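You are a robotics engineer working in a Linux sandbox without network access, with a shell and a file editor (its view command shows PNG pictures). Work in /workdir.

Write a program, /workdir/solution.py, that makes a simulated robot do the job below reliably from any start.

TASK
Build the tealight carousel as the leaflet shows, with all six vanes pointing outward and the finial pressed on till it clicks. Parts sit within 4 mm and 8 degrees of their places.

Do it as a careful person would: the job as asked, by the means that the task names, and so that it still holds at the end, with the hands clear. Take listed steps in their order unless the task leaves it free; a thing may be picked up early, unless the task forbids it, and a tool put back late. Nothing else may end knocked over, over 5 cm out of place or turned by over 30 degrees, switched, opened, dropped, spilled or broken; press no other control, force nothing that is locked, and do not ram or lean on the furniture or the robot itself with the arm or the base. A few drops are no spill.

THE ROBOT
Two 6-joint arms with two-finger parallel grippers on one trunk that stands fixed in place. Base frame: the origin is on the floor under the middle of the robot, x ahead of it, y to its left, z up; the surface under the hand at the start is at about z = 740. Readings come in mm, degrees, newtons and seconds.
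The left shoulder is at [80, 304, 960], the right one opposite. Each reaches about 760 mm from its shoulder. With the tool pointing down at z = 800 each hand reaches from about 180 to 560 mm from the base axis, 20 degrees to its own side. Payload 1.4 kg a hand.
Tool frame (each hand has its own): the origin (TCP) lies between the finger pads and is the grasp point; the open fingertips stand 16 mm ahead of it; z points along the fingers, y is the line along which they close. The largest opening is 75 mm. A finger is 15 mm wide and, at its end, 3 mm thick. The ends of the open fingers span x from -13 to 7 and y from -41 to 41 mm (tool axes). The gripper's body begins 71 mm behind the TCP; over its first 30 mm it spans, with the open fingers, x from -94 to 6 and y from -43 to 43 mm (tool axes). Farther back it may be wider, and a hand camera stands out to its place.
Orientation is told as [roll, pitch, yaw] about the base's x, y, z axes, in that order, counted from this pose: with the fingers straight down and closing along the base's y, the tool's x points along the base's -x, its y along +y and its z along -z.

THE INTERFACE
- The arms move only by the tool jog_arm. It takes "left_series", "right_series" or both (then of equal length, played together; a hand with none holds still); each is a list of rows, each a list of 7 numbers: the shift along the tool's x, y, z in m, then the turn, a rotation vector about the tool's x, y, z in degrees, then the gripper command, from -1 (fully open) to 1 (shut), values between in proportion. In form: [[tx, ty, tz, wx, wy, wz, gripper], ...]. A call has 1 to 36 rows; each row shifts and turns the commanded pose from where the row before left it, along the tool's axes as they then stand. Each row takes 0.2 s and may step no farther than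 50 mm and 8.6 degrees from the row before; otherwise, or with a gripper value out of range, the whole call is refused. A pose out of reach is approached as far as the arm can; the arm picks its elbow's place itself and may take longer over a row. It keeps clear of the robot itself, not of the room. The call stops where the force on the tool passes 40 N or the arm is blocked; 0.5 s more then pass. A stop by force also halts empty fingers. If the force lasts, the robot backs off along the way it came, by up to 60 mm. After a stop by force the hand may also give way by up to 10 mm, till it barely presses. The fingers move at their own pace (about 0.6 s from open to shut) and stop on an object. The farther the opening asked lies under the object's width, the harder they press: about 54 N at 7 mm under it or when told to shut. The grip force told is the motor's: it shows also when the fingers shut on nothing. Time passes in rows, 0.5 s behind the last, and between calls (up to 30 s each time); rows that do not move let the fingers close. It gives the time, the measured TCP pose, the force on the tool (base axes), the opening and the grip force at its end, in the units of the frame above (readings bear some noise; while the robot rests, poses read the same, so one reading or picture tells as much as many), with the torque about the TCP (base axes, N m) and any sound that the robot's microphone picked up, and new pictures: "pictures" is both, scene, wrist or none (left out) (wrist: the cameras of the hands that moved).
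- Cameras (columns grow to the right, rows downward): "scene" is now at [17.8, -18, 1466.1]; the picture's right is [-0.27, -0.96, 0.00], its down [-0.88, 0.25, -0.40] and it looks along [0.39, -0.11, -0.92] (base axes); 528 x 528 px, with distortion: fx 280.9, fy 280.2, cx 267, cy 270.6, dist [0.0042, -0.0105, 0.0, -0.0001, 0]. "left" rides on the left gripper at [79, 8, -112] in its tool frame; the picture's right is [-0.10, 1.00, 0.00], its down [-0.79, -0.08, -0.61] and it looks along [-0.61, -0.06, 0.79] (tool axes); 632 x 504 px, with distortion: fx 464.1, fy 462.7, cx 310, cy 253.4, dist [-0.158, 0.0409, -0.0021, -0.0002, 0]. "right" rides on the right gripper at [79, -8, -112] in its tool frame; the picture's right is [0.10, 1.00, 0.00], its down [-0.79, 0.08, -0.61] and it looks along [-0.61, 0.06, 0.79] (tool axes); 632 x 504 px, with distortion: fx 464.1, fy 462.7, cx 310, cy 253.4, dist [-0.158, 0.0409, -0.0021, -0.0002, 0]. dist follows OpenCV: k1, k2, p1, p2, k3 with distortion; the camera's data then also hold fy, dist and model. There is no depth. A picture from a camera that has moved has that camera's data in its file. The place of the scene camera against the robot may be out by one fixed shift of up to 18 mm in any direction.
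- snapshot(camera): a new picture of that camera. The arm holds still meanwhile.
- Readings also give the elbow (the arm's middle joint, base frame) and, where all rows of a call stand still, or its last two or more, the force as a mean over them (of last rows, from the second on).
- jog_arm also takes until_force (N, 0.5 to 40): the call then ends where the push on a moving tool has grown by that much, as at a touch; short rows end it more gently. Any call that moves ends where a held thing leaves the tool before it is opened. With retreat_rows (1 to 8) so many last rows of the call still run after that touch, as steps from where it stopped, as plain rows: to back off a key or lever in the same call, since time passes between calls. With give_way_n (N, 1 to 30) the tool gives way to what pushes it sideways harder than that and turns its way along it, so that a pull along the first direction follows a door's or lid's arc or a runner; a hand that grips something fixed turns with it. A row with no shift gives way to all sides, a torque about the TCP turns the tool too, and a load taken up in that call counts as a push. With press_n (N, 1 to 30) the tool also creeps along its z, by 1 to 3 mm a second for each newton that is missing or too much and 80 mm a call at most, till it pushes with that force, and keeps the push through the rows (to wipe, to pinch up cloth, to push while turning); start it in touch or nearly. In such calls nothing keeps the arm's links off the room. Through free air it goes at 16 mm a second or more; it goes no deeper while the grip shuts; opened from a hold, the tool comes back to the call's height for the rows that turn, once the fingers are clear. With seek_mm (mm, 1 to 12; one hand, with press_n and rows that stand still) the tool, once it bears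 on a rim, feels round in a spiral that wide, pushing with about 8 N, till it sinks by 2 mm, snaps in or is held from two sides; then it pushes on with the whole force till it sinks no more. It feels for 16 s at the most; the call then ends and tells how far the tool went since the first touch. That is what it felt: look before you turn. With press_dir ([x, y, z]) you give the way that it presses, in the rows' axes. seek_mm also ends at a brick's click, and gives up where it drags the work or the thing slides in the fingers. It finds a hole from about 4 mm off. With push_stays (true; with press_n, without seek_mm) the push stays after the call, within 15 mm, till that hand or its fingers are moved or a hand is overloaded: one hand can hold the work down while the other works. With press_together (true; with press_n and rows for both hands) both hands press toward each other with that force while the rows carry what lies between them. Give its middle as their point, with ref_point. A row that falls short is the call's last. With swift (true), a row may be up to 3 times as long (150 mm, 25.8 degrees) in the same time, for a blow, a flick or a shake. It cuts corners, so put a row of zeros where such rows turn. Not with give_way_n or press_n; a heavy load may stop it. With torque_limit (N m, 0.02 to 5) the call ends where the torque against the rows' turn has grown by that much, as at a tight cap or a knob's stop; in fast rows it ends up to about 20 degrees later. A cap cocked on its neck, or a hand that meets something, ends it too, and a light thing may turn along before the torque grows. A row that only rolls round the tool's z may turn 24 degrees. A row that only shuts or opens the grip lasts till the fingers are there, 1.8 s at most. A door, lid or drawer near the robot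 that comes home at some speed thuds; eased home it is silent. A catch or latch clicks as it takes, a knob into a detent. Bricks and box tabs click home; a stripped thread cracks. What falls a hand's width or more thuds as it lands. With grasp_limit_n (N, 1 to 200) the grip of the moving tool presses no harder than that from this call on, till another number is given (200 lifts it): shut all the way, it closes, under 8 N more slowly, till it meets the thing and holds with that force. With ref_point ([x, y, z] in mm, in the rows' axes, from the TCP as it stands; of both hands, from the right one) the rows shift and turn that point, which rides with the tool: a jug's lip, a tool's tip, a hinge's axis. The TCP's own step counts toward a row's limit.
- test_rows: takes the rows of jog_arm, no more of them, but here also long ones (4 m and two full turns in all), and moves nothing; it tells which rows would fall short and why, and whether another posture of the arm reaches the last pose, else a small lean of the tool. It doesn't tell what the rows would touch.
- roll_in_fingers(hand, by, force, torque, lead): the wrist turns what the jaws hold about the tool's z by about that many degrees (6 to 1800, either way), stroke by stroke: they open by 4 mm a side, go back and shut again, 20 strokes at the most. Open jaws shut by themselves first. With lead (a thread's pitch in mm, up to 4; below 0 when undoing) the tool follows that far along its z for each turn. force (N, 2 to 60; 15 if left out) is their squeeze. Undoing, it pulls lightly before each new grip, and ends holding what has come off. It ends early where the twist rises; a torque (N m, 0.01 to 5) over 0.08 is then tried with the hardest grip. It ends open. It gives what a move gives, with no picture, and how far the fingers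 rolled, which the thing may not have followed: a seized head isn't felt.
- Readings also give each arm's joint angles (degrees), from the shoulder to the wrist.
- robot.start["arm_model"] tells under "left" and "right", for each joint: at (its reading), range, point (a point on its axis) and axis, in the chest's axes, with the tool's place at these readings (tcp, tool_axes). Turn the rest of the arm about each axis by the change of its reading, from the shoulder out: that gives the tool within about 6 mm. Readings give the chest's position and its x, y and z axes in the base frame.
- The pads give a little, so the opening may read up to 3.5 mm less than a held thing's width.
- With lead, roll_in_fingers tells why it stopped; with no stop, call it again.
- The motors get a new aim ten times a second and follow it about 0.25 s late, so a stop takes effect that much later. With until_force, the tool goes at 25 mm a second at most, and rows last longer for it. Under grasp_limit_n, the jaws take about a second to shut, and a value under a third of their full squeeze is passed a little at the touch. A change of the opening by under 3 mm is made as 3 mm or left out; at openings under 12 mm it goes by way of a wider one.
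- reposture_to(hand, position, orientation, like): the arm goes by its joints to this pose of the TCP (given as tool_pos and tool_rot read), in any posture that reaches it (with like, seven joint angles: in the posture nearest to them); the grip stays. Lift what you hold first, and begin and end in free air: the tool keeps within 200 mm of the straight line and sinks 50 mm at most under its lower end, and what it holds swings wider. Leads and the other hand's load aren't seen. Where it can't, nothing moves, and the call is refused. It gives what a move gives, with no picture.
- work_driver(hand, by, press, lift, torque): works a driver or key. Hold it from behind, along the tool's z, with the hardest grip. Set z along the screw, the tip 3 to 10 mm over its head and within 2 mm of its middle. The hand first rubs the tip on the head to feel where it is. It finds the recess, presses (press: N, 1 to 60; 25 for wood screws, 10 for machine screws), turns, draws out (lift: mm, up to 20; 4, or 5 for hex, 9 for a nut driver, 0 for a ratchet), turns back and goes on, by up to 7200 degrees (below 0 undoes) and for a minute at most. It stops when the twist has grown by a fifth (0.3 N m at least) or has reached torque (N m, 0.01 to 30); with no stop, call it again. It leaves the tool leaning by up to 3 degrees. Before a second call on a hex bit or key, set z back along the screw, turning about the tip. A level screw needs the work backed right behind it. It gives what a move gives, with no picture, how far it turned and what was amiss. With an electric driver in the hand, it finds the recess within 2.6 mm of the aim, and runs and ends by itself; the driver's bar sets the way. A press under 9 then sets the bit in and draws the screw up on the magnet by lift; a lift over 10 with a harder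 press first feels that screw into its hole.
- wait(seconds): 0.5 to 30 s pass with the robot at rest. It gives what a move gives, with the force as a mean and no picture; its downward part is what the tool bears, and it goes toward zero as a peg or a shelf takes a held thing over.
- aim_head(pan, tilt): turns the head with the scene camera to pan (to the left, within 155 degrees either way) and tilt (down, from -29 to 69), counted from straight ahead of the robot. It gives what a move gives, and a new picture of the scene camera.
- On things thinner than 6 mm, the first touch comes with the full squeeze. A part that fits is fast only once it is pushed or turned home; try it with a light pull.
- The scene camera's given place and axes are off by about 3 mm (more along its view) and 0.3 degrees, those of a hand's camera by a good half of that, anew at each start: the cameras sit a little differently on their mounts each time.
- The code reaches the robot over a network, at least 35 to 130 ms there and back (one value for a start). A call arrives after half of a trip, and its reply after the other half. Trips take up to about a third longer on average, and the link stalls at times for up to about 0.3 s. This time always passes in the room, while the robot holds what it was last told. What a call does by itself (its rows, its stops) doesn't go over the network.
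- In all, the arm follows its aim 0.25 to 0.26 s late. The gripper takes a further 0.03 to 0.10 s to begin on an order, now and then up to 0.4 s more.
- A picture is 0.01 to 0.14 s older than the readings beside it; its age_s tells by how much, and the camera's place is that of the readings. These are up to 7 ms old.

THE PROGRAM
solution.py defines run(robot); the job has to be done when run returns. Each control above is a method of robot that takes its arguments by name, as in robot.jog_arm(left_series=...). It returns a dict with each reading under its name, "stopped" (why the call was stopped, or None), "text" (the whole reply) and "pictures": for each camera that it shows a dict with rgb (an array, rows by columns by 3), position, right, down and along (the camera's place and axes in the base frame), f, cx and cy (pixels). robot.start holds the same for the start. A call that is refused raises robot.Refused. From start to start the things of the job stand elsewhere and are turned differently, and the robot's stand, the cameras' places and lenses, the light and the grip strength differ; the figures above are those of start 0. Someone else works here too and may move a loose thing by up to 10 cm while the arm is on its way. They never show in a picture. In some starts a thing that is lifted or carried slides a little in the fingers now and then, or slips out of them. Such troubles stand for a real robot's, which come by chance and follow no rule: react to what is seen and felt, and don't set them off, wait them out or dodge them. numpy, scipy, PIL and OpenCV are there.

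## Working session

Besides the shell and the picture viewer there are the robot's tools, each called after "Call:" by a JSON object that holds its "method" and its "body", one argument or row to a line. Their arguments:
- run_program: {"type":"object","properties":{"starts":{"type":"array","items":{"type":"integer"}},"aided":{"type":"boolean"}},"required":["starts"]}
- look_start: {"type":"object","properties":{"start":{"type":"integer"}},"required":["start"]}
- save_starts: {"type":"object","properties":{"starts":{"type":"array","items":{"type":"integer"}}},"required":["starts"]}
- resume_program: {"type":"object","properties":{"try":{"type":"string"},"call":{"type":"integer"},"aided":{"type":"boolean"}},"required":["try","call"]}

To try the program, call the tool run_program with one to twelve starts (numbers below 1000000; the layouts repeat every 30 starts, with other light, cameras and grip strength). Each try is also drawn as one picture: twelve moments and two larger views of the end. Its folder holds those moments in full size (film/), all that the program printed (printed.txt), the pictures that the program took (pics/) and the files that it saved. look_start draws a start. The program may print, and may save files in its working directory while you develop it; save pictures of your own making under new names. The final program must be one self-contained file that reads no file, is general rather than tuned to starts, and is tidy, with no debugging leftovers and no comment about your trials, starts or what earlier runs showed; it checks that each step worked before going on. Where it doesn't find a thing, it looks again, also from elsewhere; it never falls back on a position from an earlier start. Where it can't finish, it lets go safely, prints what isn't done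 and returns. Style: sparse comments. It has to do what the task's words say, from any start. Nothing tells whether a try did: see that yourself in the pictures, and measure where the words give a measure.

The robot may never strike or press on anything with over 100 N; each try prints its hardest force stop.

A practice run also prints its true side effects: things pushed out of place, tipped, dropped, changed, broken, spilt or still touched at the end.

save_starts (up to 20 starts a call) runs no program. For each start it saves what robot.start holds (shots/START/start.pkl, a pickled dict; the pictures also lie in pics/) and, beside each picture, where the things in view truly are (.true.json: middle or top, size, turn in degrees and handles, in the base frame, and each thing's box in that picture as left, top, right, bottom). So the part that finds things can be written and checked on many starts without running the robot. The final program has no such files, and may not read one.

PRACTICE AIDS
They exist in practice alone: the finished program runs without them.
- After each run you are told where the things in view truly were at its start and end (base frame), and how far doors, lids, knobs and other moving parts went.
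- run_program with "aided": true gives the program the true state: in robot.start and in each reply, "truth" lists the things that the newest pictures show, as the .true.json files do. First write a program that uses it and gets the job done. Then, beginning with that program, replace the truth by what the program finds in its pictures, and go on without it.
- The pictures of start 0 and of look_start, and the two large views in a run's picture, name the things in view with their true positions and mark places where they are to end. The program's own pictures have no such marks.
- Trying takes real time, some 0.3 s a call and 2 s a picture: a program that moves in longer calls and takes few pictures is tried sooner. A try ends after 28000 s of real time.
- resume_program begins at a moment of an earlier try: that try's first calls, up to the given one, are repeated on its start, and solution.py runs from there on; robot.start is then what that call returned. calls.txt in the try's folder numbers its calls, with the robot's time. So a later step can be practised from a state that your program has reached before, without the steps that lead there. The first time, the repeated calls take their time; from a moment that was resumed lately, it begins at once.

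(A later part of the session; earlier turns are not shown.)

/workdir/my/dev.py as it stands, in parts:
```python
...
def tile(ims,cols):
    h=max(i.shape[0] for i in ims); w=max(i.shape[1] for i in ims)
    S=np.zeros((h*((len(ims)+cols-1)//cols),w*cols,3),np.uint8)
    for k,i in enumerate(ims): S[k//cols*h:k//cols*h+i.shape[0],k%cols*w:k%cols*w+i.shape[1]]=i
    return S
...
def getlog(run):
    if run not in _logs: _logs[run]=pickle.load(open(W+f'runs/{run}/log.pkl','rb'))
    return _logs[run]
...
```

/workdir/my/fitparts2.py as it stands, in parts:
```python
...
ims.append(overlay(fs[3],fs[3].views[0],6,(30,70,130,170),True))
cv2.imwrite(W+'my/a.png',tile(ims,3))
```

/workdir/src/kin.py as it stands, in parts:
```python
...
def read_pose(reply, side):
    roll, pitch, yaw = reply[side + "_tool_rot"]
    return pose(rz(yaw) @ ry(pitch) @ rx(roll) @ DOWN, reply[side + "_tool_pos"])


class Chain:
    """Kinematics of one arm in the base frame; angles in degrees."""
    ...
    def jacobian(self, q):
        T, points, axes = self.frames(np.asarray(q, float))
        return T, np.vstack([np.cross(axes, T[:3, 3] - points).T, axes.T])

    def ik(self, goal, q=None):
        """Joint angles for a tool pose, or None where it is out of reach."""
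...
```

```bash
cd /workdir && cat my/models.py my/dev.py my/explore3.py my/build.sh my/fitcommon.py
```

```text
def mk_post(d):
    s=Shape(1.0)
    half=[(8,14),(8,d['z1']),(d['r2'],d['z2']),(d['r3'],d['z3']),(d['r4'],d['z4']),(d['r5'],58),(d['r6'],71),(d['r7'],84)]
    s.turned(half+[(r,168-z) for r,z in half[-2::-1]],cue=REDDER,rims=(0,14))
    s.turned([(d['rt']-1,0),(d['rt'],1.5),(d['rt'],14)],rims=(0,)); s.turned([(d['rt'],154),(d['rt'],166.5),(d['rt']-1,168)],rims=(2,))
    return s
POST=dict(z1=30,r2=5.6,z2=34,r3=7.3,z3=40,r4=6,z4=46,r5=6.8,r6=7.4,r7=7.6,rt=4)
def mk_hub(d):
    s=Shape(1.0)
    s.turned([(d['rb'],0),(d['rb'],36)],rims=(1,)); s.circle(d['bore'],36,cue=DARKER)
    for k in range(6):
        s.box((d['r']-d['w'],d['r']+d['w']),(-d['w'],d['w']),(d['z0'],d['h']),turn=60*k)
        s.outline(rectangle((d['r']-d['a'],d['r']+d['a']),(-d['a'],d['a']),d['h'],60*k),DARKER)
        s.box((8,d['r']-d['w']+1),(-d['sw'],d['sw']),(d['s0'],d['s1']),turn=60*k,edges='high')
    return s
HUB=dict(rb=10,bore=3.2,r=37,w=8,z0=0,h=16,a=3.8,sw=4.5,s0=2,s1=12)
def mk_vane(d):
    s=Shape(1.0)
    s.box((-d['bx'],d['bx']),(-d['by'],d['by']),(0,d['bh']))
    p=d['p']; s.box((-p,p),(-p,p),(-d['pl']+1.5,0),edges='side low')
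    s.prism(rectangle((1-p,p-1),(1-p,p-1),-d['pl']),rectangle((-p,p),(-p,p),-d['pl']+1.5),edges='low')
    rim=[(d['u0'],-d['w0']),(d['u1'],-d['w1']),(d['u2'],-d['w2']),(d['u3'],0),(d['u2'],d['w2']),(d['u1'],d['w1']),(d['u0'],d['w0'])]
    T=pose(ry(-d['up'])@rx(d['tilt']),(0,0,d['zb']))
    s.prism(*[apply(T,[(u,v,z) for u,v in rim]) for z in (-d['t'],d['t'])],edges='low high')
    return s
VANE=dict(bx=6,by=6,bh=18,p=3.5,pl=12,u0=5,w0=5,u1=66,w1=23,u2=76,w2=14,u3=80,up=0,tilt=35,zb=9,t=1.2)
def mk_stand(d):
    s=Shape(1.0); s.box((-d['w'],d['w']),(-d['w'],d['w']),(0,d['h'])); return s
def mk_tt(d):
    s=Shape(1.5)
    s.turned([(46,d['d0']),(46,d['d1'])],rims=(0,1))
    s.turned([(d['rs'],d['d1']),(d['rs'],d['zs'])],rims=(1,)); s.turned([(d['rp'],d['zs']),(d['rp'],236),(d['rp']-1,238)],rims=(2,))
    for k in range(3):
        at=(rz(120*k)@[d['tr'],0,0])[:2]; z=d['d1']
        s.turned([(d['a0'],z+d['h0']),(d['a1'],z+d['h1'])],at=at,rims=(0,))
        s.turned([(d['b0'],z+d['h1']),(d['b1'],z+d['h2'])],at=at)
        s.turned([(d['c0'],z+d['h2']),(0.2,z+d['h3'])],at=at)
    return s
TT=dict(d0=20,d1=27,rs=4.5,zs=193,rp=3,tr=29,a0=12,a1=6,b0=9.5,b1=4,c0=6.5,h0=5,h1=20,h2=35,h3=52)
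def mk_beam(d):
    s=Shape(2.0); s.box((-13,13),(-96,96),(0,12)); s.circle(d['rc'],12,cue=DARKER)
    for y in (-1,1): s.circle(d['rp'],12,(0,y*d['py']),DARKER)
    return s
BEAM=dict(rc=5.3,rp=4.4,py=80)
def mk_finial(d):
    s=Shape(0.8); s.turned([(d['r0'],0),(d['r0'],d['z1']),(d['r2'],d['z2']),(d['r3'],d['z3']),(0.3,d['z4'])],cue=REDDER,rims=(0,)); return s
FIN=dict(r0=8,z1=13,r2=9,z2=18,r3=6,z3=24,z4=30)
def finger_mask(o=75):
    s=Shape()
    for g in (-1,1):
        s.solid([(x,g*(o/2+y),z) for x,y,z in [(4,-1,18),(-6,-1,18),(4,4,18),(-6,4,18),(8,-1,-5),(-16,-1,-5),(8,10,-5),(-16,10,-5),(10,-1,-70),(-70,-1,-70),(10,28,-70),(-70,28,-70)]])
    s.box((-94,14),(-70,70),(-110,-66))
    return s
def mk_base():
    s=Shape(2.0); s.box((-95,95),(-100,100),(0,22),edges='high side')
    for sx in (-1,1):
        for sy in (-1,1):
            s.circle(19.5,28.2,(sx*66,sy*56),DARKER); s.circle(22.5,28.2,(sx*66,sy*56),LIGHTER)
    s.circle(3.25,22,cue=DARKER)
    for sy in (-1,1): s.circle(4.2,22,(0,sy*80),DARKER)
    return s
import sys,pickle,json,glob,os
W='/workdir/'
for f in ['kin','vision','shapes']:
    if os.path.exists(W+f'src/{f}.py'): exec(open(W+f'src/{f}.py').read())
np.set_printoptions(precision=2,suppress=True,linewidth=200)
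def loadpic(path):
    d=json.load(open(path[:-4]+'.json')); d['rgb']=cv2.imread(path)[:,:,::-1].copy(); return Picture(d)
def overlay(fit,view,scale=2,crop=None,flip=False,gain=1.0,names=None):
    pic=view[0]
    im=np.clip(pic.rgb[:,:,::-1].astype(float)*gain,0,255).astype(np.uint8)
    if crop is None: crop=(0,0,pic.width,pic.height)
    x0,y0,x1,y1=[int(c) for c in crop]; x0=max(x0,0); y0=max(y0,0)
    im=cv2.resize(im[y0:y1,x0:x1],None,fx=scale,fy=scale,interpolation=cv2.INTER_CUBIC)
    for n in (fit.shapes if names is None else names):
        p=fit.samples(view,n)
        if not len(p): continue
        uv,nr,_=fit.imaged(view,n,p); off,w=pic.find_edges(uv,nr,p[:,6:],1.5)
        for (u,v),o,ww in zip(uv,off,w):
            col=(0,255,0) if abs(o)<0.8 and ww>0.25 else (255,0,255)
            cv2.circle(im,(int(((u-x0+0.5)*scale-0.5)*16),int(((v-y0+0.5)*scale-0.5)*16)),12 if scale>1.5 else 6,col,-1,cv2.LINE_AA,4)
    return im[::-1,::-1].copy() if flip else im
def tile(ims,cols):
    h=max(i.shape[0] for i in ims); w=max(i.shape[1] for i in ims)
    S=np.zeros((h*((len(ims)+cols-1)//cols),w*cols,3),np.uint8)
    for k,i in enumerate(ims): S[k//cols*h:k//cols*h+i.shape[0],k%cols*w:k%cols*w+i.shape[1]]=i
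    return S
def crop(path,box,scale,gain=1,flip=True):
    im=cv2.imread(path)[box[1]:box[3],box[0]:box[2]]
    im=np.clip(255*(im/255.)**(1/gain),0,255).astype(np.uint8)
    im=cv2.resize(im,None,fx=scale,fy=scale,interpolation=cv2.INTER_CUBIC)
    return im[::-1,::-1].copy() if flip else im
def fit_dims(make,dims,fits,name_pred,keys=None,rounds=4,reach=2.5,verbose=True):
    """joint fit of shape dimensions; fits: list of Fit; bodies whose name passes name_pred use make(dims)"""
    dims=dict(dims); keys=keys or list(dims)
    for rnd in range(rounds):
        base=make(dims); vars_=[make({**dims,k:dims[k]+0.02}) for k in keys]
        HH=np.eye(len(keys))*0.05; gg=np.zeros(len(keys))
        for f in fits:
            for n in f.shapes:
                if name_pred(n): f.shapes[n]=base
            f.solve((reach,reach))
            idx=f.indexed(); m=6*len(idx); H=np.zeros((m+len(keys),)*2); g=np.zeros(m+len(keys))
            for v in f.views:
                for n in f.shapes:
                    mk=f.samples(v,n); pts,tans=mk[:,:3],mk[:,3:6]
                    if len(pts)<4: continue
                    uv,nr,_=f.imaged(v,n,mk); off,w=v[0].find_edges(uv,nr,mk[:,6:],reach)
                    miss,J=f.edge_rows(v,n,mk,uv+off[:,None]*nr,nr,idx)
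                    D=np.zeros((len(pts),len(keys)))
                    if name_pred(n):
                        eye=apply(inv(f.poses[n]),f.camera(v)[:3,3])
                        from scipy.spatial import cKDTree
                        for j,s in enumerate(vars_):
                            E_=s.edges(eye); P,T_=E_[:,:3],E_[:,3:6]
                            _,i=cKDTree(np.c_[P,3*T_]).query(np.c_[pts,3*tans])
                            dd=P[i]-pts; tu=tans/np.linalg.norm(tans,axis=1)[:,None]; dd-=tu*(dd*tu).sum(1)[:,None]
                            dd[np.linalg.norm(dd,axis=1)>0.05]=0
                            D[:,j]=((f.imaged(v,n,np.c_[pts+dd,tans])[0]-uv)*nr).sum(1)/0.02
                    J=np.c_[J,D]; w=w/(1+(miss/(0.35*reach))**2)**2
                    H+=J.T@(J*w[:,None]); g+=J.T@(miss*w)
            for t in f.ties:
                miss,J=f.tie_rows(t,idx); H[:m,:m]+=J.T@J; g[:m]+=J.T@miss
            A=np.linalg.inv(H[:m,:m]); B=H[m:,:m]
            HH+=H[m:,m:]-B@A@B.T; gg+=g[m:]-B@A@g[:m]
        d=np.linalg.solve(HH,gg); sd=np.sqrt(np.diag(np.linalg.inv(HH)))
        for k,x in zip(keys,d): dims[k]+=float(np.clip(x,-1,1))
    if verbose: print(' '.join(f'{k}={dims[k]:.2f}({s:.2f})' for k,s in zip(keys,sd)))
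    return dims
_logs={}
def getlog(run):
    if run not in _logs: _logs[run]=pickle.load(open(W+f'runs/{run}/log.pkl','rb'))
    return _logs[run]
def logged(run,k):
    L=getlog(run); e=L[k]; r=e[-1]; side=e[1]
    pic=Picture(r['pictures'][side]); T=read_pose(r,side); return pic,T,inv(T)@pic.read,r[side+'_opening']
def rectify(pic,cam,T,xs,zs,res=8):
    """view of the vertical plane through the axis of T, facing the camera"""
    eye=apply(inv(T),cam[:3,3]); u=unit([-eye[1],eye[0],0])
    X,Z=np.meshgrid(np.arange(xs[0],xs[1],1/res),np.arange(zs[1],zs[0],-1/res))
    P=X[...,None]*u+Z[...,None]*np.array([0,0,1.]); uv,_=pic.project(apply(inv(cam)@T,P))
    im=cv2.remap(pic.rgb[:,:,::-1].copy(),uv[...,0].astype(np.float32),uv[...,1].astype(np.float32),cv2.INTER_CUBIC)
    for z in range(int(np.ceil(zs[0]/10))*10,int(zs[1]),10):
        y=int((zs[1]-z)*res); cv2.line(im,(0,y),(14,y),(255,255,0),1); cv2.putText(im,str(z),(14,y+4),0,0.4,(255,255,0),1)
    for x in range(int(np.ceil(xs[0]/5))*5,int(xs[1]),5):
        c=int((x-xs[0])*res); cv2.line(im,(c,0),(c,10 if x else 25),(255,255,0),1)
    return im
import pickle, os
def run(robot):
    st = robot.start
    np.set_printoptions(precision=2, suppress=True, linewidth=200)
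    out=open('out.txt','w')
    ch = {s: Chain(st, s) for s in ('left', 'right')}
    cmd = {s: ch[s].home.copy() for s in ch}
    grip = {s:-1 for s in ch}
    last={'r':st}
    log = []
    def rows_to(T, goal, g, step):
        d = goal[:3,3]-T[:3,3]; w = rotvec(T[:3,:3].T @ goal[:3,:3])
        n = int(max(1, np.ceil(np.linalg.norm(d)/step), np.ceil(np.degrees(np.linalg.norm(w))/7)))
        rows=[]; R=T[:3,:3]
        for i in range(n):
            rows.append(list(R.T@d/n/1000)+list(np.degrees(w)/n)+[g]); R=R@rot(w/n)
        return rows
    def raw(side, goals, pics='none', name='', settle=1, step=35):
        rows=[]
        for g in goals:
            rows+=rows_to(cmd[side],g,grip[side],step); cmd[side]=g.copy()
        rows += [[0]*6+[grip[side]]]*settle
        r = robot.jog_arm(**{side+'_series': rows, 'pictures': pics}); last['r']=r
        log.append((name, side, cmd[side].copy(), dict(r)))
        if r['stopped']: print('STOP',name,r['stopped'])
        return r
    UP=np.array([.42,1.15,.62,.9,.7,.85]); DN=np.array([.42,1.6,1.1,.9,.7,.85])
    def go(side, G, pics='none', name='', step=35, fine=True):
        c=ch[side]; qn=c.ik(read_pose(last['r'],side)); q=c.ik(G,qn)
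        if q is None: print('no ik',name); return
        for k in range(2 if fine else 1):
            qn=c.ik(read_pose(last['r'],side),q); d=q-qn
            qc=q+np.where(d>0,UP,-DN)*np.clip(abs(d)/0.4,0,1)*0.9
            r=raw(side,[c.fk(qc)],pics if k==1 or not fine else 'none',name,step=step)
        return r
    def fingers(side,mm):
        grip[side]=1-2*mm/75
        r=raw(side,[],settle=4); print('opening',r[side+'_opening'],r[side+'_gripper_force'])
    def tool(p,pitch,yaw=0,roll=0): return pose(rz(yaw)@ry(-pitch)@DOWN@rz(roll),p)
    def look(side,target,az,el,dist,name,up=12):
        R=rz(az)@ry(-(90-el-37.6+up))@DOWN
        cam=np.array(target)-dist*(rz(az)@ry(el)@[1,0,0])
        return go(side,pose(R,cam-R@[79,8 if side=='left' else -8,-112]),'wrist',name,fine=False)
    def show(p,pitch,yaw,centre,name):
        go('right',tool(p,pitch,yaw),'wrist',name+' own')
        look('left',centre,-45,-5,190,name)
        look('left',centre,-60,10,200,name)
        go('left',tool([300,330,1010],30,0),fine=False)
    # posts and turntable in their holders
    go('left',tool([300,330,1010],30,0),fine=False)
    go('right',tool([340,-150,960],20,30),fine=False)
    look('right',[325,135,840],55,20,260,'posts')
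    look('right',[325,135,900],55,10,210,'posts')
    look('right',[480,125,830],45,20,230,'tt')
    look('right',[480,125,900],45,10,250,'tt')
    look('right',[480,125,790],45,30,220,'tt')
    go('right',tool([340,-200,960],20,20),fine=False)
    # vane
    go('right',tool([310,-385,850],20),'wrist','vane pre')
    go('right',tool([310,-385,783],20),'wrist','vane at',step=15)
    fingers('right',0); raw('right',[],'wrist','vane held')
    go('right',tool([310,-385,850],20),'wrist','vane up',step=12)
    go('right',tool([380,-100,950],20),fine=False)
    show([380,0,950],20,0,[390,0,950],'vane')
    go('right',tool([380,-100,950],20),fine=False)
    go('right',tool([330,-300,900],20),fine=False)
    go('right',tool([300,-290,775],20),fine=False)
    fingers('right',75)
    go('right',tool([330,-250,950],20),fine=False)
    # gripper
    go('right',tool([400,-20,950],20,20),'wrist','grip own')
    look('left',[370,-30,990],-50,0,280,'grip')
    look('left',[370,-30,990],-70,0,280,'grip')
    look('left',[390,-20,960],-60,0,190,'grip')
    fingers('right',30); raw('right',[],'wrist','grip30')
    fingers('right',0); raw('right',[],'wrist','grip0')
    look('left',[390,-20,960],-60,0,180,'grip')
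    fingers('right',75)
    go('left',tool([300,330,1010],30,0),fine=False)
    # post
    go('right',tool([290,50,900],30,56),'wrist','post pre')
    go('right',tool([325,105,875],30,56),'wrist','post at',step=15)
    fingers('right',0); raw('right',[],'wrist','post held')
    go('right',tool([325,105,930],30,56),'wrist','post up',step=12)
    show([380,0,1020],30,40,[380,0,915],'post')
    go('right',tool([400,-150,960],30,20),fine=False)
    go('right',tool([460,-125,920],30,20),'wrist','post over')
    pickle.dump(log, open('log.pkl','wb'))
#!/bin/bash
# usage: build.sh file...   -> solution.py
cd /workdir; out=""; for f in "$@"; do cat $f; echo; echo; done > solution.py; python3 -c "import ast;ast.parse(open('/workdir/solution.py').read())"
exec(open('/workdir/my/dev.py').read()); exec(open(W+'my/models.py').read())
def scene(pic,T,m,o,bodies,sp=(3,3,3,1.5,1.5,1.5)):
    f=Fit()
    for n,Tb,s,spread in bodies: f.add(n,Tb,s,spread)
    f.add('hand',T,None,sp); f.block('hand',finger_mask(o)); f.view(pic,'hand',m); return f
def old(n):
    pic=loadpic(W+f'runs/003_start0/pics/{n}.png'); m=pose(rot(np.radians([-30.5,-27.7,81.1])),(79,-8,-112))
    if 'left' in n:
        pic0,T,m,o=logged('005_start2',19)
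    return pic,pic.read@inv(m),m,75
M0=pose(rz(3),(479,-201,749)); M2=pose(None,(460,-205,749)); R='005_start2'
ims=[]
```

View /workdir/start0/pics/000_scene.png

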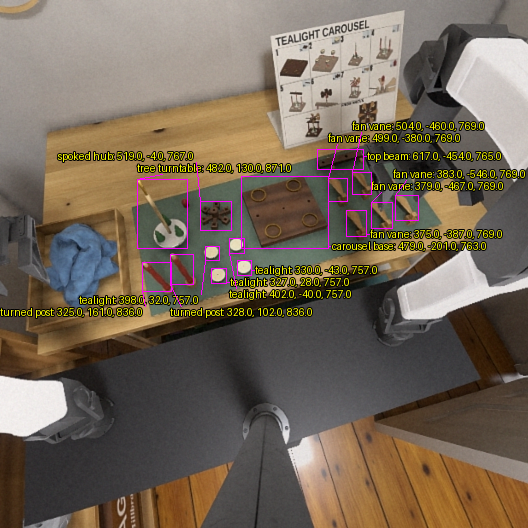

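```bash
cd /workdir && ls runs/003_start0/pics runs/005_start2/pics runs/005_start2 shots/3 shots/3/pics; cat shots/3/pics/*scene*.true.json | head -c 5000; python3 - <<'E'
import pickle
s=pickle.load(open('shots/3/start.pkl','rb'))
print(s.keys()); print(s['arm_model']['right'])
E
```

```text
runs/003_start0/pics:
000_left.json
000_left.png
000_right.json
000_right.png
000_scene.json
000_scene.png
005_right.json
005_right.png
008_right.json
008_right.png
010_right.json
010_right.png
013_right.json
013_right.png
015_right.json
015_right.png
018_right.json
018_right.png
020_right.json
020_right.png
023_right.json
023_right.png
025_right.json
025_right.png
028_right.json
028_right.png
031_right.json
031_right.png
033_right.json
033_right.png
036_right.json
036_right.png
038_right.json
038_right.png
041_right.json
041_right.png
043_right.json
043_right.png
046_left.json
046_left.png
048_left.json
048_left.png
051_left.json
051_left.png

runs/005_start2:
calls.txt
film
film.png
log.pkl
out.txt
pics
printed.txt
solution.py

runs/005_start2/pics:
000_left.json
000_left.png
000_right.json
000_right.png
000_scene.json
000_scene.png
003_right.json
003_right.png
005_right.json
005_right.png
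006_right.json
006_right.png
007_right.json
007_right.png
008_right.json
008_right.png
012_right.json
012_right.png
015_right.json
015_right.png
017_right.json
017_right.png
020_right.json
020_right.png
024_right.json
024_right.png
025_left.json
025_left.png
026_left.json
026_left.png
037_right.json
037_right.png
038_left.json
038_left.png
040_left.json
040_left.png
041_left.json
041_left.png
043_right.json
043_right.png
046_right.json
046_right.png
047_left.json
047_left.png
052_right.json
052_right.png
055_right.json
055_right.png
057_right.json
057_right.png
060_right.json
060_right.png
063_right.json
063_right.png
064_left.json
064_left.png
065_left.json
065_left.png
071_right.json
071_right.png

shots/3:
pics
start.pkl

shots/3/pics:
000_left.json
000_left.png
000_left.true.json
000_right.json
000_right.png
000_right.true.json
000_scene.json
000_scene.png
000_scene.true.json
{"time_s": 0.0, "things": [{"name": "carousel base", "centre": [460.0, -205.0, 763.0], "size": [200.0, 190.0, 28.0], "yaw": -90.0, "tilt": 0, "foot_top_z": [749.0, 777.0], "box": [216, 184, 321, 269]}, {"name": "tree turntable", "centre": [480.0, 125.0, 871.0], "size": [92.0, 92.0, 238.0], "yaw": -90.0, "tilt": 0, "foot_top_z": [752.0, 990.0], "box": [139, 124, 181, 183]}, {"name": "tealight", "centre": [320.0, -40.0, 757.0], "size": [38.0, 38.0, 16.0], "yaw": -90.0, "tilt": 0, "foot_top_z": [749.0, 765.0], "box": [177, 242, 193, 257]}, {"name": "tealight", "centre": [320.0, 32.0, 757.0], "size": [38.0, 38.0, 16.0], "yaw": -90.0, "tilt": 0, "foot_top_z": [749.0, 765.0], "box": [154, 228, 170, 244]}, {"name": "tealight", "centre": [392.0, -40.0, 757.0], "size": [38.0, 38.0, 16.0], "yaw": -90.0, "tilt": 0, "foot_top_z": [749.0, 765.0], "box": [192, 218, 208, 233]}, {"name": "tealight", "centre": [392.0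, 32.0, 757.0], "size": [38.0, 38.0, 16.0], "yaw": -90.0, "tilt": 0, "foot_top_z": [749.0, 765.0], "box": [169, 205, 184, 221]}, {"name": "turned post", "centre": [325.0, 105.0, 836.0], "size": [16.0, 16.0, 168.0], "yaw": -90.0, "tilt": 0, "foot_top_z": [752.0, 920.0], "box": [117, 198, 141, 223]}, {"name": "turned post", "centre": [325.0, 165.0, 836.0], "size": [16.0, 16.0, 168.0], "yaw": -90.0, "tilt": 0, "foot_top_z": [752.0, 920.0], "box": [95, 186, 122, 212]}, {"name": "top beam", "centre": [585.0, -465.0, 765.0], "size": [192.0, 26.0, 12.0], "yaw": -90.0, "tilt": 0, "foot_top_z": [759.0, 771.0], "box": [346, 218, 418, 264]}, {"name": "spoked hub", "centre": [510.0, -10.0, 767.0], "size": [90.0, 87.0, 36.0], "yaw": -80.0, "tilt": 0, "foot_top_z": [749.0, 785.0], "box": [196, 165, 231, 201]}, {"name": "fan vane", "centre": [347.0, -385.0, 769.0], "size": [86.0, 47.0, 39.0], "yaw": 0.0, "tilt": 3, "foot_top_z": [747.0, 791.0], "box": [299, 288, 323, 323]}, {"name": "fan vane", "centre": [347.0, -465.0, 769.0], "size": [86.0, 47.0, 39.0], "yaw": 0.0, "tilt": 3, "foot_top_z": [747.0, 791.0], "box": [328, 305, 352, 339]}, {"name": "fan vane", "centre": [347.0, -545.0, 769.0], "size": [86.0, 47.0, 39.0], "yaw": 0.0, "tilt": 3, "foot_top_z": [747.0, 791.0], "box": [357, 320, 381, 355]}, {"name": "fan vane", "centre": [472.0, -385.0, 769.0], "size": [86.0, 47.0, 39.0], "yaw": 0.0, "tilt": 3, "foot_top_z": [747.0, 791.0], "box": [323, 246, 347, 279]}, {"name": "fan vane", "centre": [472.0, -465.0, 769.0], "size": [86.0, 47.0, 39.0], "yaw": 0.0, "tilt": 3, "foot_top_z": [747.0, 791.0], "box": [352, 261, 375, 295]}, {"name": "fan vane", "centre": [472.0, -545.0, 769.0], "size": [86.0, 47.0, 39.0], "yaw": 0.0, "tilt": 3, "foot_top_z": [747.0, 791.0], "box": [380, 276, 403, 310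]}]}dict_keys(['stopped', 'text', 'time', 'left_tool_pos', 'left_tool_rot', 'left_wrist_force', 'left_ft_torque', 'left_opening', 'left_gripper_force', 'left_joint angles', 'left_elbow', 'right_tool_pos', 'right_tool_rot', 'right_wrist_force', 'right_ft_torque', 'right_opening', 'right_gripper_force', 'right_joint angles', 'right_elbow', 'chest position', 'chest axes', 'pictures', 'arm_model'])
{'at': [1.53, -5.07, 0.0, 110.72, 74.13, 89.3, 1.28], 'range': [[-148.0, 173.0], [-88.0, 118.0], [0.0, 0.0], [2.0, 175.0], [-88.0, 88.0], [2.0, 178.0], [-118.0, 118.0]], 'point': [[60.0, -300.0, -40.9], [80.0, -299.4, 0.0], [80.0, -299.4, 0.0], [56.7, -300.1, 263.0], [308.7, -293.3, 254.6], [348.5, -292.3, 180.8], [309.1, -292.9, 145.3]], 'axis': [[0.0, 0.0, 1.0], [-0.0266, 0.9996, 0.0], [0.0, 0.0, 0.0], [-0.0266, 0.9996, 0.0], [-0.0266, 0.9996, 0.0], [-0.9996, -0.0266, -0.0037], [0.0034, 0.0123, -0.9999]], 'slides': [False, False, False, False, False, False, False], 'tcp': [265.5, -291.5, 14.2], 'tool_axes': [[-1.0, -0.0042, -0.0035], [-0.0043, 0.9999, 0.0123], [0.0034, 0.0123, -0.9999]]}
```

```bash
cd /workdir && cat my/sheet.py && python3 - <<'E'
exec(open('my/dev.py').read())
fs=sorted(glob.glob('runs/003_start0/pics/0*_right.png'))[1:13]
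ims=[cv2.putText(cv2.resize(cv2.imread(f)[::-1,::-1],None,fx=0.75,fy=0.75,interpolation=cv2.INTER_AREA),os.path.basename(f),(5,15),0,0.5,(0,255,255),1) for f in fs]
cv2.imwrite('my/a.png',tile(ims,4))
fs=sorted(glob.glob('runs/005_start2/pics/0*t.png'))[2:]
ims=[cv2.putText(cv2.resize(cv2.imread(f)[::-1,::-1],None,fx=0.6,fy=0.6,interpolation=cv2.INTER_AREA),os.path.basename(f),(5,15),0,0.5,(0,255,255),1) for f in fs]
cv2.imwrite('my/b.png',tile(ims,5))
E
```

```text
import sys,cv2,numpy as np,glob
# sheet.py out cols scale files...
out,cols,sc=sys.argv[1],int(sys.argv[2]),float(sys.argv[3]); fs=sys.argv[4:]
ims=[]
for f in fs:
    im=cv2.imread(f); im=cv2.resize(im,None,fx=sc,fy=sc,interpolation=cv2.INTER_CUBIC if sc>1 else cv2.INTER_AREA)
    cv2.putText(im,f.split('/')[-1][:-4],(4,14),0,0.5,(0,255,255),1); ims.append(im)
h=max(i.shape[0] for i in ims); w=max(i.shape[1] for i in ims)
S=np.zeros((h*((len(ims)+cols-1)//cols),w*cols,3),np.uint8)
for k,i in enumerate(ims): S[k//cols*h:k//cols*h+i.shape[0],k%cols*w:k%cols*w+i.shape[1]]=i
cv2.imwrite(out,S)
```

View /workdir/my/a.png

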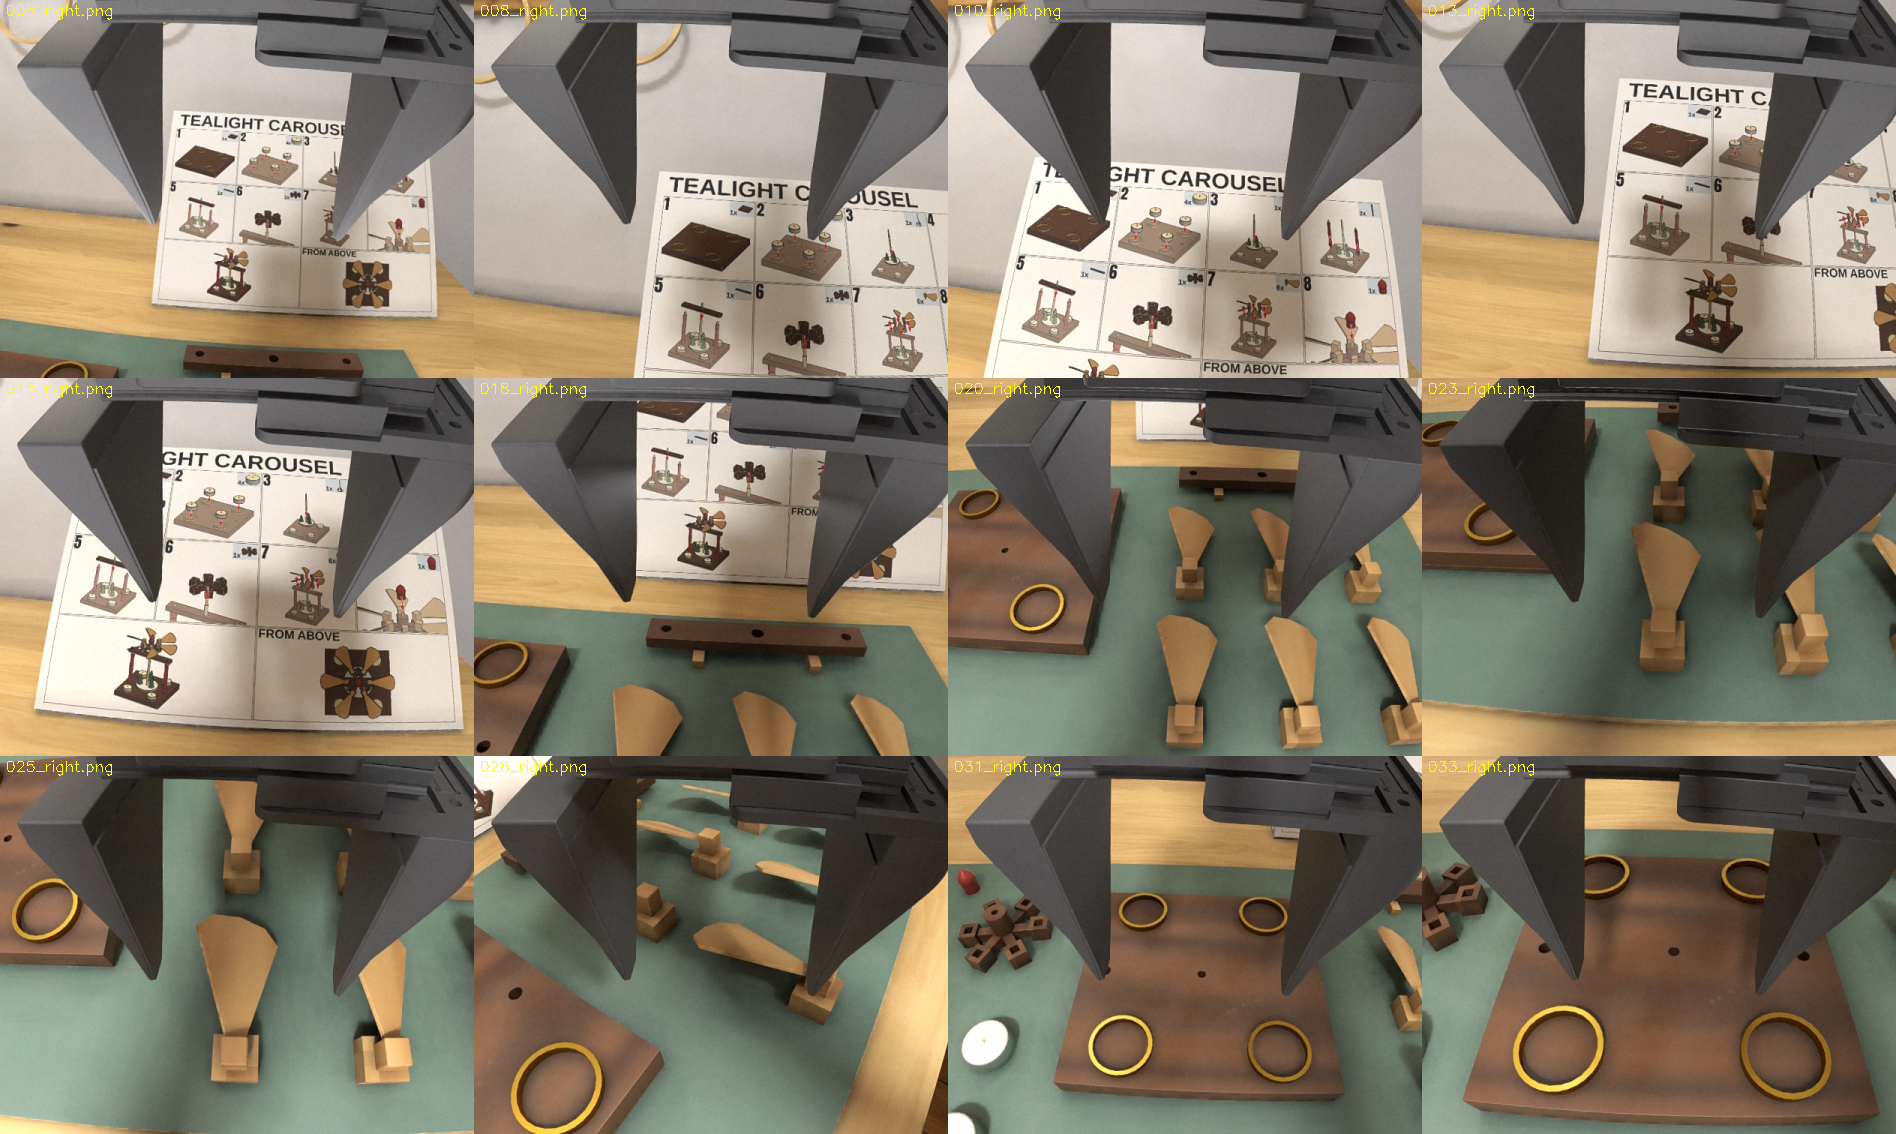

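View /workdir/my/b.png

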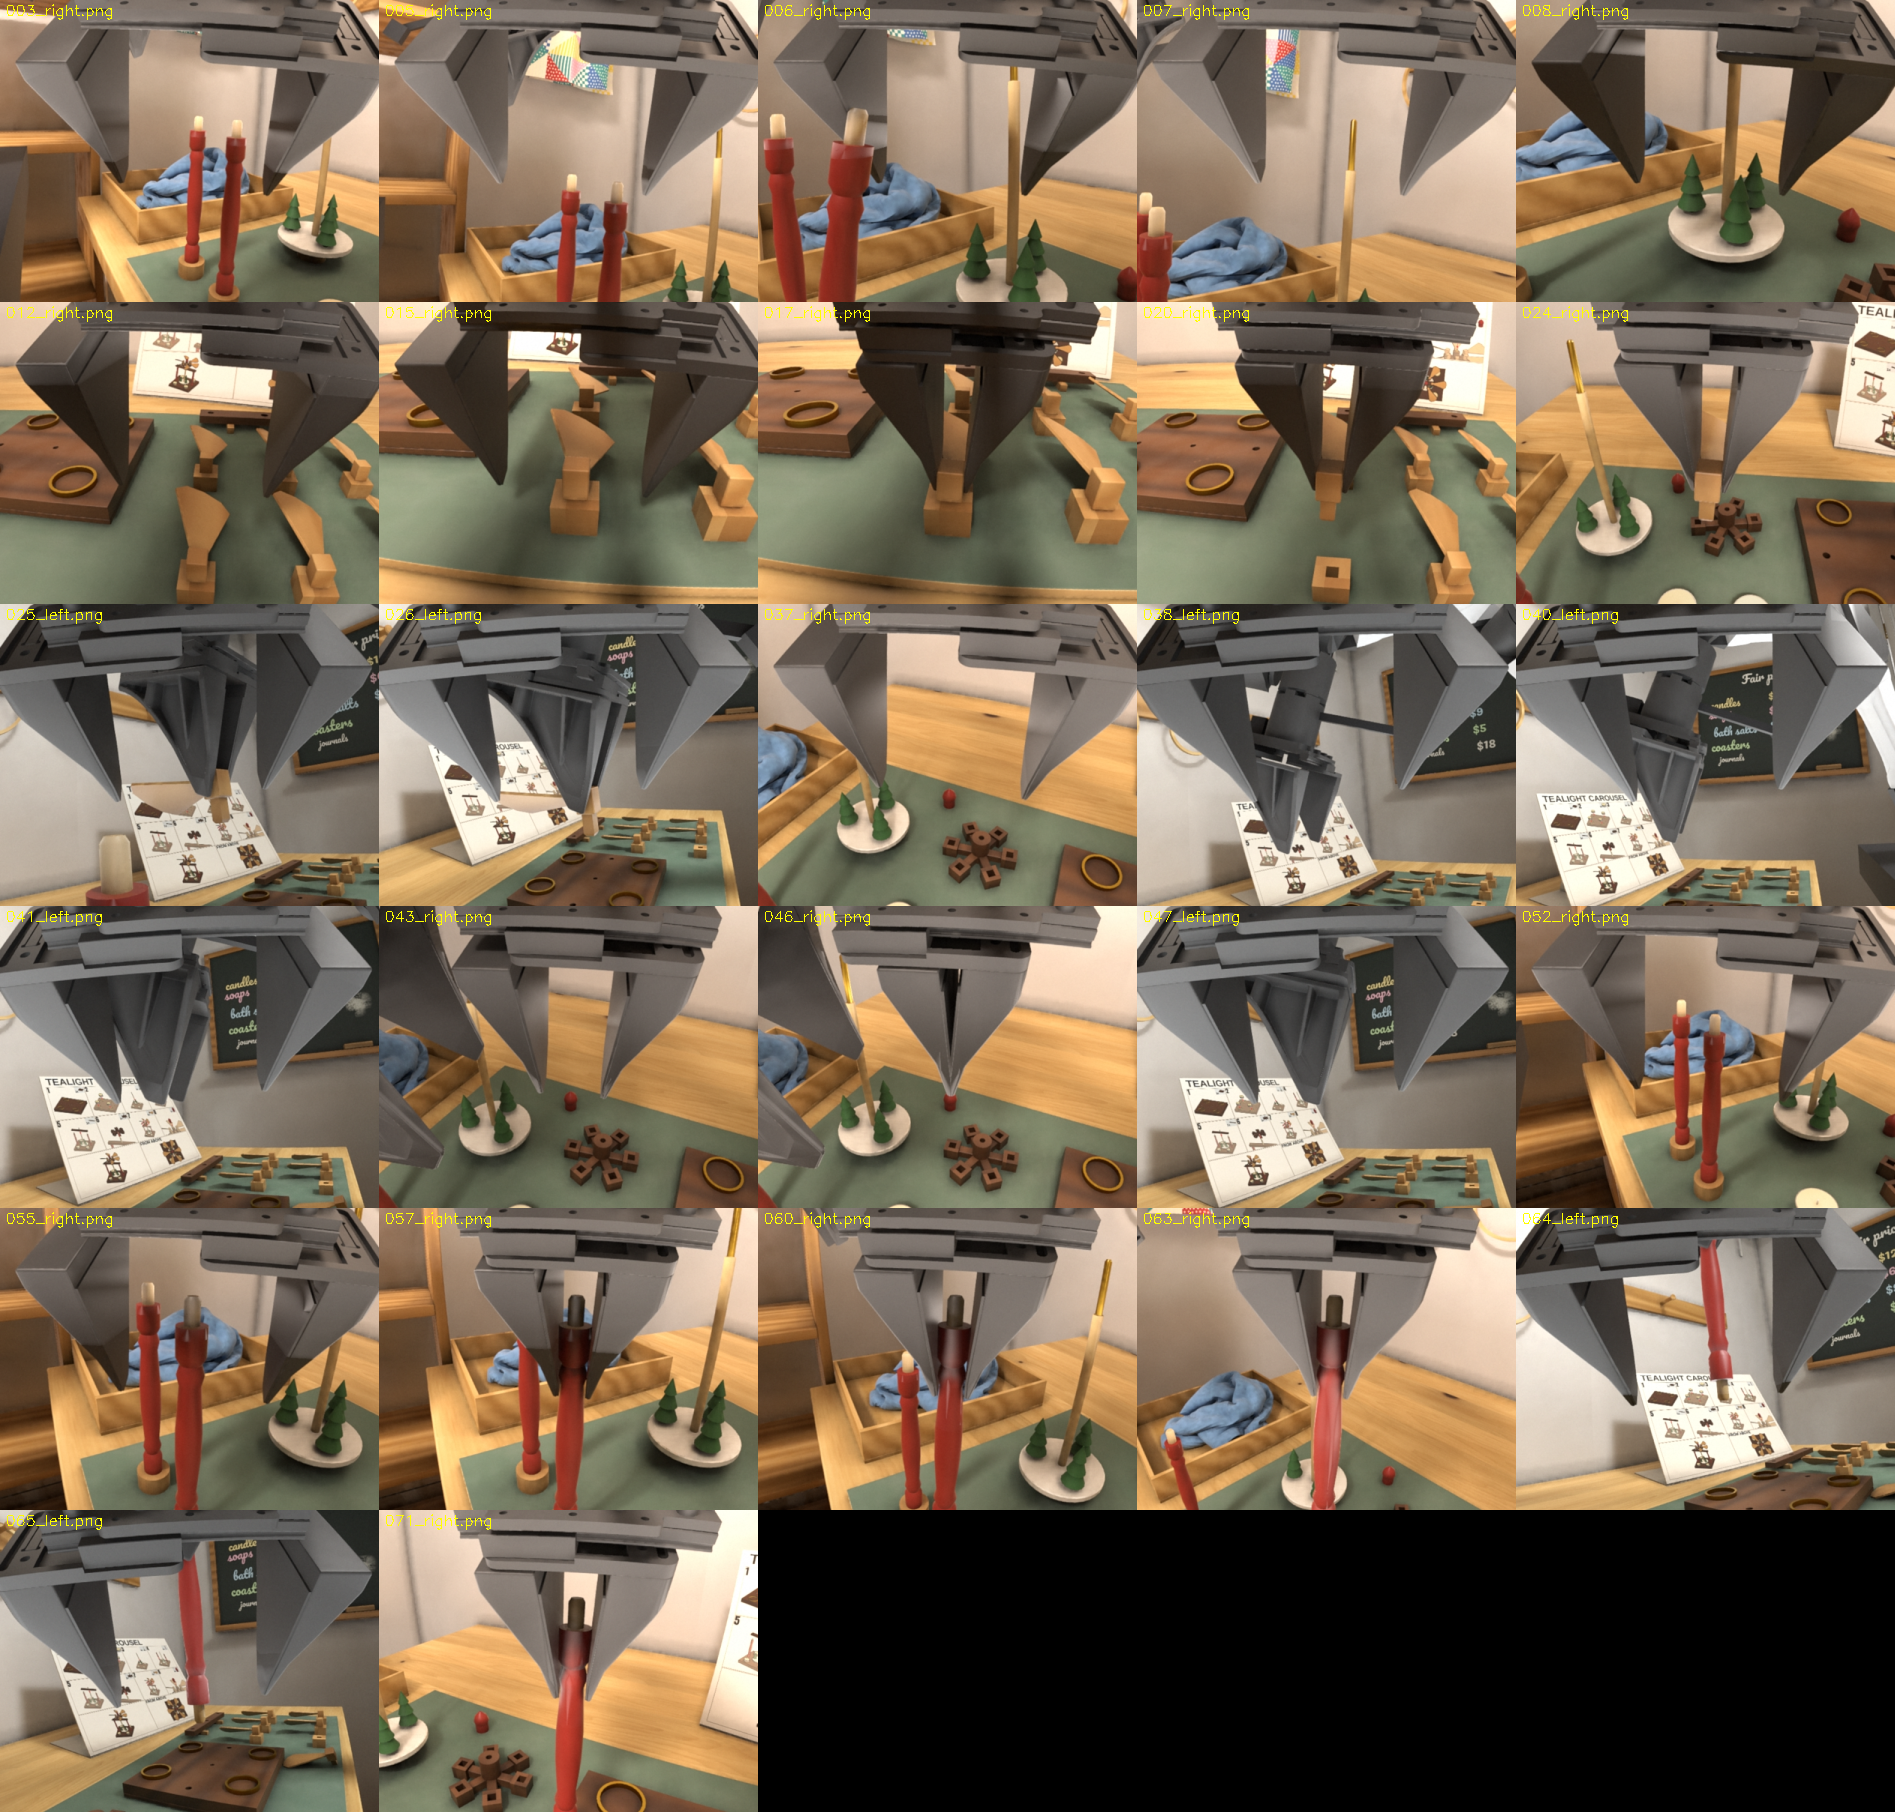

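```bash
cd /workdir && cat my/explore4.py | head -30; python3 - <<'E'
exec(open('my/dev.py').read())
st=pickle.load(open('shots/2/start.pkl','rb'))
L=getlog('005_start2')
print(L[3][-1]['text'])
for side in ('right','left'):
    c=Chain(st,side); X=[];Y=[];Q=[]
    for e in L:
        if e[1]!=side: continue
        r=e[-1]; q=np.array(r[side+'_joint angles'])[c.JOINTS]; qm=c.ik(read_pose(r,side),q); qc=c.ik(e[2],q)
        if qm is None or qc is None: continue
        T,J=c.jacobian(qm); J=J.copy(); J[:3]/=1000
        tau=J.T@np.r_[r[side+'_wrist_force'],r[side+'_ft_torque']]
        X.append(qc-qm); Y.append(tau); Q.append(qm-q)
    X=np.array(X);Y=np.array(Y);Q=np.array(Q)
    print(side,len(X),'ik - joints',Q.mean(0),Q.std(0))
    for j in range(6):
        A=np.c_[Y[:,j],np.ones(len(Y))]; k,*_=np.linalg.lstsq(A,X[:,j],rcond=None)
        print(j,k,'resid',np.std(A@k-X[:,j]).round(3),'range',X[:,j].min().round(2),X[:,j].max().round(2))
E
python3 - <<'E'
import json,glob
for s in range(30):
    T={}
    for f in glob.glob(f'/workdir/shots/{s}/pics/*.true.json'):
        for t in json.load(open(f))['things']:
            if t['name']=='carousel base': T=t
    print(s,T.get('centre'),T.get('yaw'),end=' | ')
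E
```

```text
import pickle, os
def run(robot):
    st = robot.start
    side='right'; c=Chain(st,side); cmd=[c.home.copy()]
    log=[]
    def raw(goals,name,info=None,step=49):
        rows=[]
        for goal in goals:
            T=cmd[0]
            d = goal[:3,3]-T[:3,3]; w = rotvec(T[:3,:3].T @ goal[:3,:3])
            n = int(max(1, np.ceil(np.linalg.norm(d)/step), np.ceil(np.degrees(np.linalg.norm(w))/8.5)))
            R=T[:3,:3]
            for i in range(n):
                rows.append(list(R.T@d/n/1000)+list(np.degrees(w)/n)+[-1]); R=R@rot(w/n)
            cmd[0]=goal
        r=robot.jog_arm(right_series=rows+[[0]*6+[-1]])
        log.append((name,info,cmd[0].copy(),dict(r)))
    rng=np.random.default_rng(1)
    G=pose(ry(-25)@DOWN,[470,-200,960]); q0=c.ik(G); raw([G],'start',step=30)
    B=np.array([.42,1.4,.86,.9,.7,.85]); S=np.array([1,1,-1,1,1,1])
    for rep in range(14):
        for name in ['ramp1x1','ramp2x1','ramp2x3','ramp1x3','ramp3x6','dither','dither2']:
            q=q0+rng.uniform(-1,1,6)
            if name.startswith('ramp'):
                a,n=float(name[4]),int(name[6])
                path=[q-S*(B+a)]*3+[q+S*(B-a)]+[q+S*(B-a+a*(k+1)/n) for k in range(n)]
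            elif name=='dither':
                path=[q+S*(B*0.8+a)*(-1)**k for k,a in enumerate(np.linspace(1.2,-0.3,12))]+[q]
            else:
                path=[]
time: 7.1
left_tool_pos: [298.9, 330.4, 1015.9]
left_tool_rot: [0.3, -31.4, 0.0]
left_wrist_force: [-0.3, 1.0, 2.5]
left_ft_torque: [0.07, 0.08, -0.01]
left_opening: 74.9
left_gripper_force: 0.2
left_joint angles: [-8.8, -25.7, 0.0, 118.9, 55.6, 85.7, -7.6]
left_elbow: [-33.0, 285.9, 1197.9]
right_tool_pos: [278.8, 81.3, 934.2]
right_tool_rot: [-0.2, -54.1, 55.1]
right_wrist_force: [-1.7, -3.5, -0.1]
right_ft_torque: [-0.05, 0.11, -0.02]
right_opening: 74.9
right_gripper_force: 0.0
right_joint angles: [61.9, 5.5, 0.0, 124.6, -4.0, 95.7, 4.0]
right_elbow: [81.1, -259.7, 1222.9]
right joints allow a turn about the tool's z of: [110.0, -120.0]
chest position: [0.0, 0.1, 960.1]
chest axes: [[1.0, 0.0, 0.0], [0.0, 1.0, 0.0], [0.0, 0.0, 1.0]]
right 43 ik - joints [-0.   -0.01  0.03 -0.02  0.02 -0.01] [0.03 0.05 0.07 0.05 0.04 0.05]
0 [-0.87  0.07] resid 0.317 range -1.93 1.25
1 [-0.14  0.12] resid 1.451 range -1.77 3.42
2 [-0.65  1.01] resid 1.236 range -2.09 4.09
3 [ 0.63 -1.34] resid 1.793 range -6.46 2.04
4 [-1.66  0.03] resid 0.691 range -0.9 2.92
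5 [-6.84  0.17] resid 0.563 range -2.08 1.94
left 12 ik - joints [ 0.05  0.02  0.05 -0.08  0.02  0.01] [0.04 0.06 0.06 0.06 0.04 0.03]
0 [-0.56  0.05] resid 0.35 range -0.97 0.48
1 [0.23 0.53] resid 0.333 range -0.05 1.05
2 [-0.75  0.08] resid 0.319 range -1.65 0.93
3 [ 1.7  -0.96] resid 1.04 range -2.49 1.74
4 [-3.25 -0.49] resid 0.692 range -1.61 1.17
5 [-7.8   0.14] resid 0.768 range -1.42 1.3
0 [479.0, -201.0, 763.0] -87.0 | 1 [466.0, -201.0, 763.0] -91.0 | 2 [460.0, -205.0, 763.0] -90.0 | 3 [460.0, -205.0, 763.0] -90.0 | 4 [464.0, -127.0, 763.0] -89.0 | 5 [463.0, -201.0, 763.0] -90.0 | 6 [460.0, -205.0, 763.0] -90.0 | 7 [460.0, -205.0, 763.0] -90.0 | 8 [460.0, -205.0, 763.0] -90.0 | 9 [517.0, -187.0, 763.0] -89.0 | 10 [460.0, -205.0, 763.0] -90.0 | 11 [460.0, -205.0, 763.0] -90.0 | 12 [461.0, -165.0, 763.0] -91.0 | 13 [513.0, -204.0, 763.0] -90.0 | 14 [473.0, -198.0, 763.0] -89.0 | 15 [460.0, -205.0, 763.0] -90.0 | 16 [471.0, -202.0, 763.0] -90.0 | 17 [460.0, -205.0, 763.0] -90.0 | 18 [460.0, -205.0, 763.0] -90.0 | 19 [470.0, -43.0, 763.0] -89.0 | 20 [411.0, -176.0, 763.0] -90.0 | 21 [470.0, -196.0, 763.0] -88.0 | 22 [516.0, -165.0, 763.0] -90.0 | 23 [469.0, -198.0, 763.0] -90.0 | 24 [517.0, -179.0, 763.0] -90.0 | 25 [462.0, -210.0, 763.0] -91.0 | 26 [457.0, -199.0, 763.0] -90.0 | 27 [460.0, -205.0, 763.0] -90.0 | 28 [467.0, -171.0, 763.0] -90.0 | 29 [460.0, -205.0, 763.0] -90.0 | 
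```

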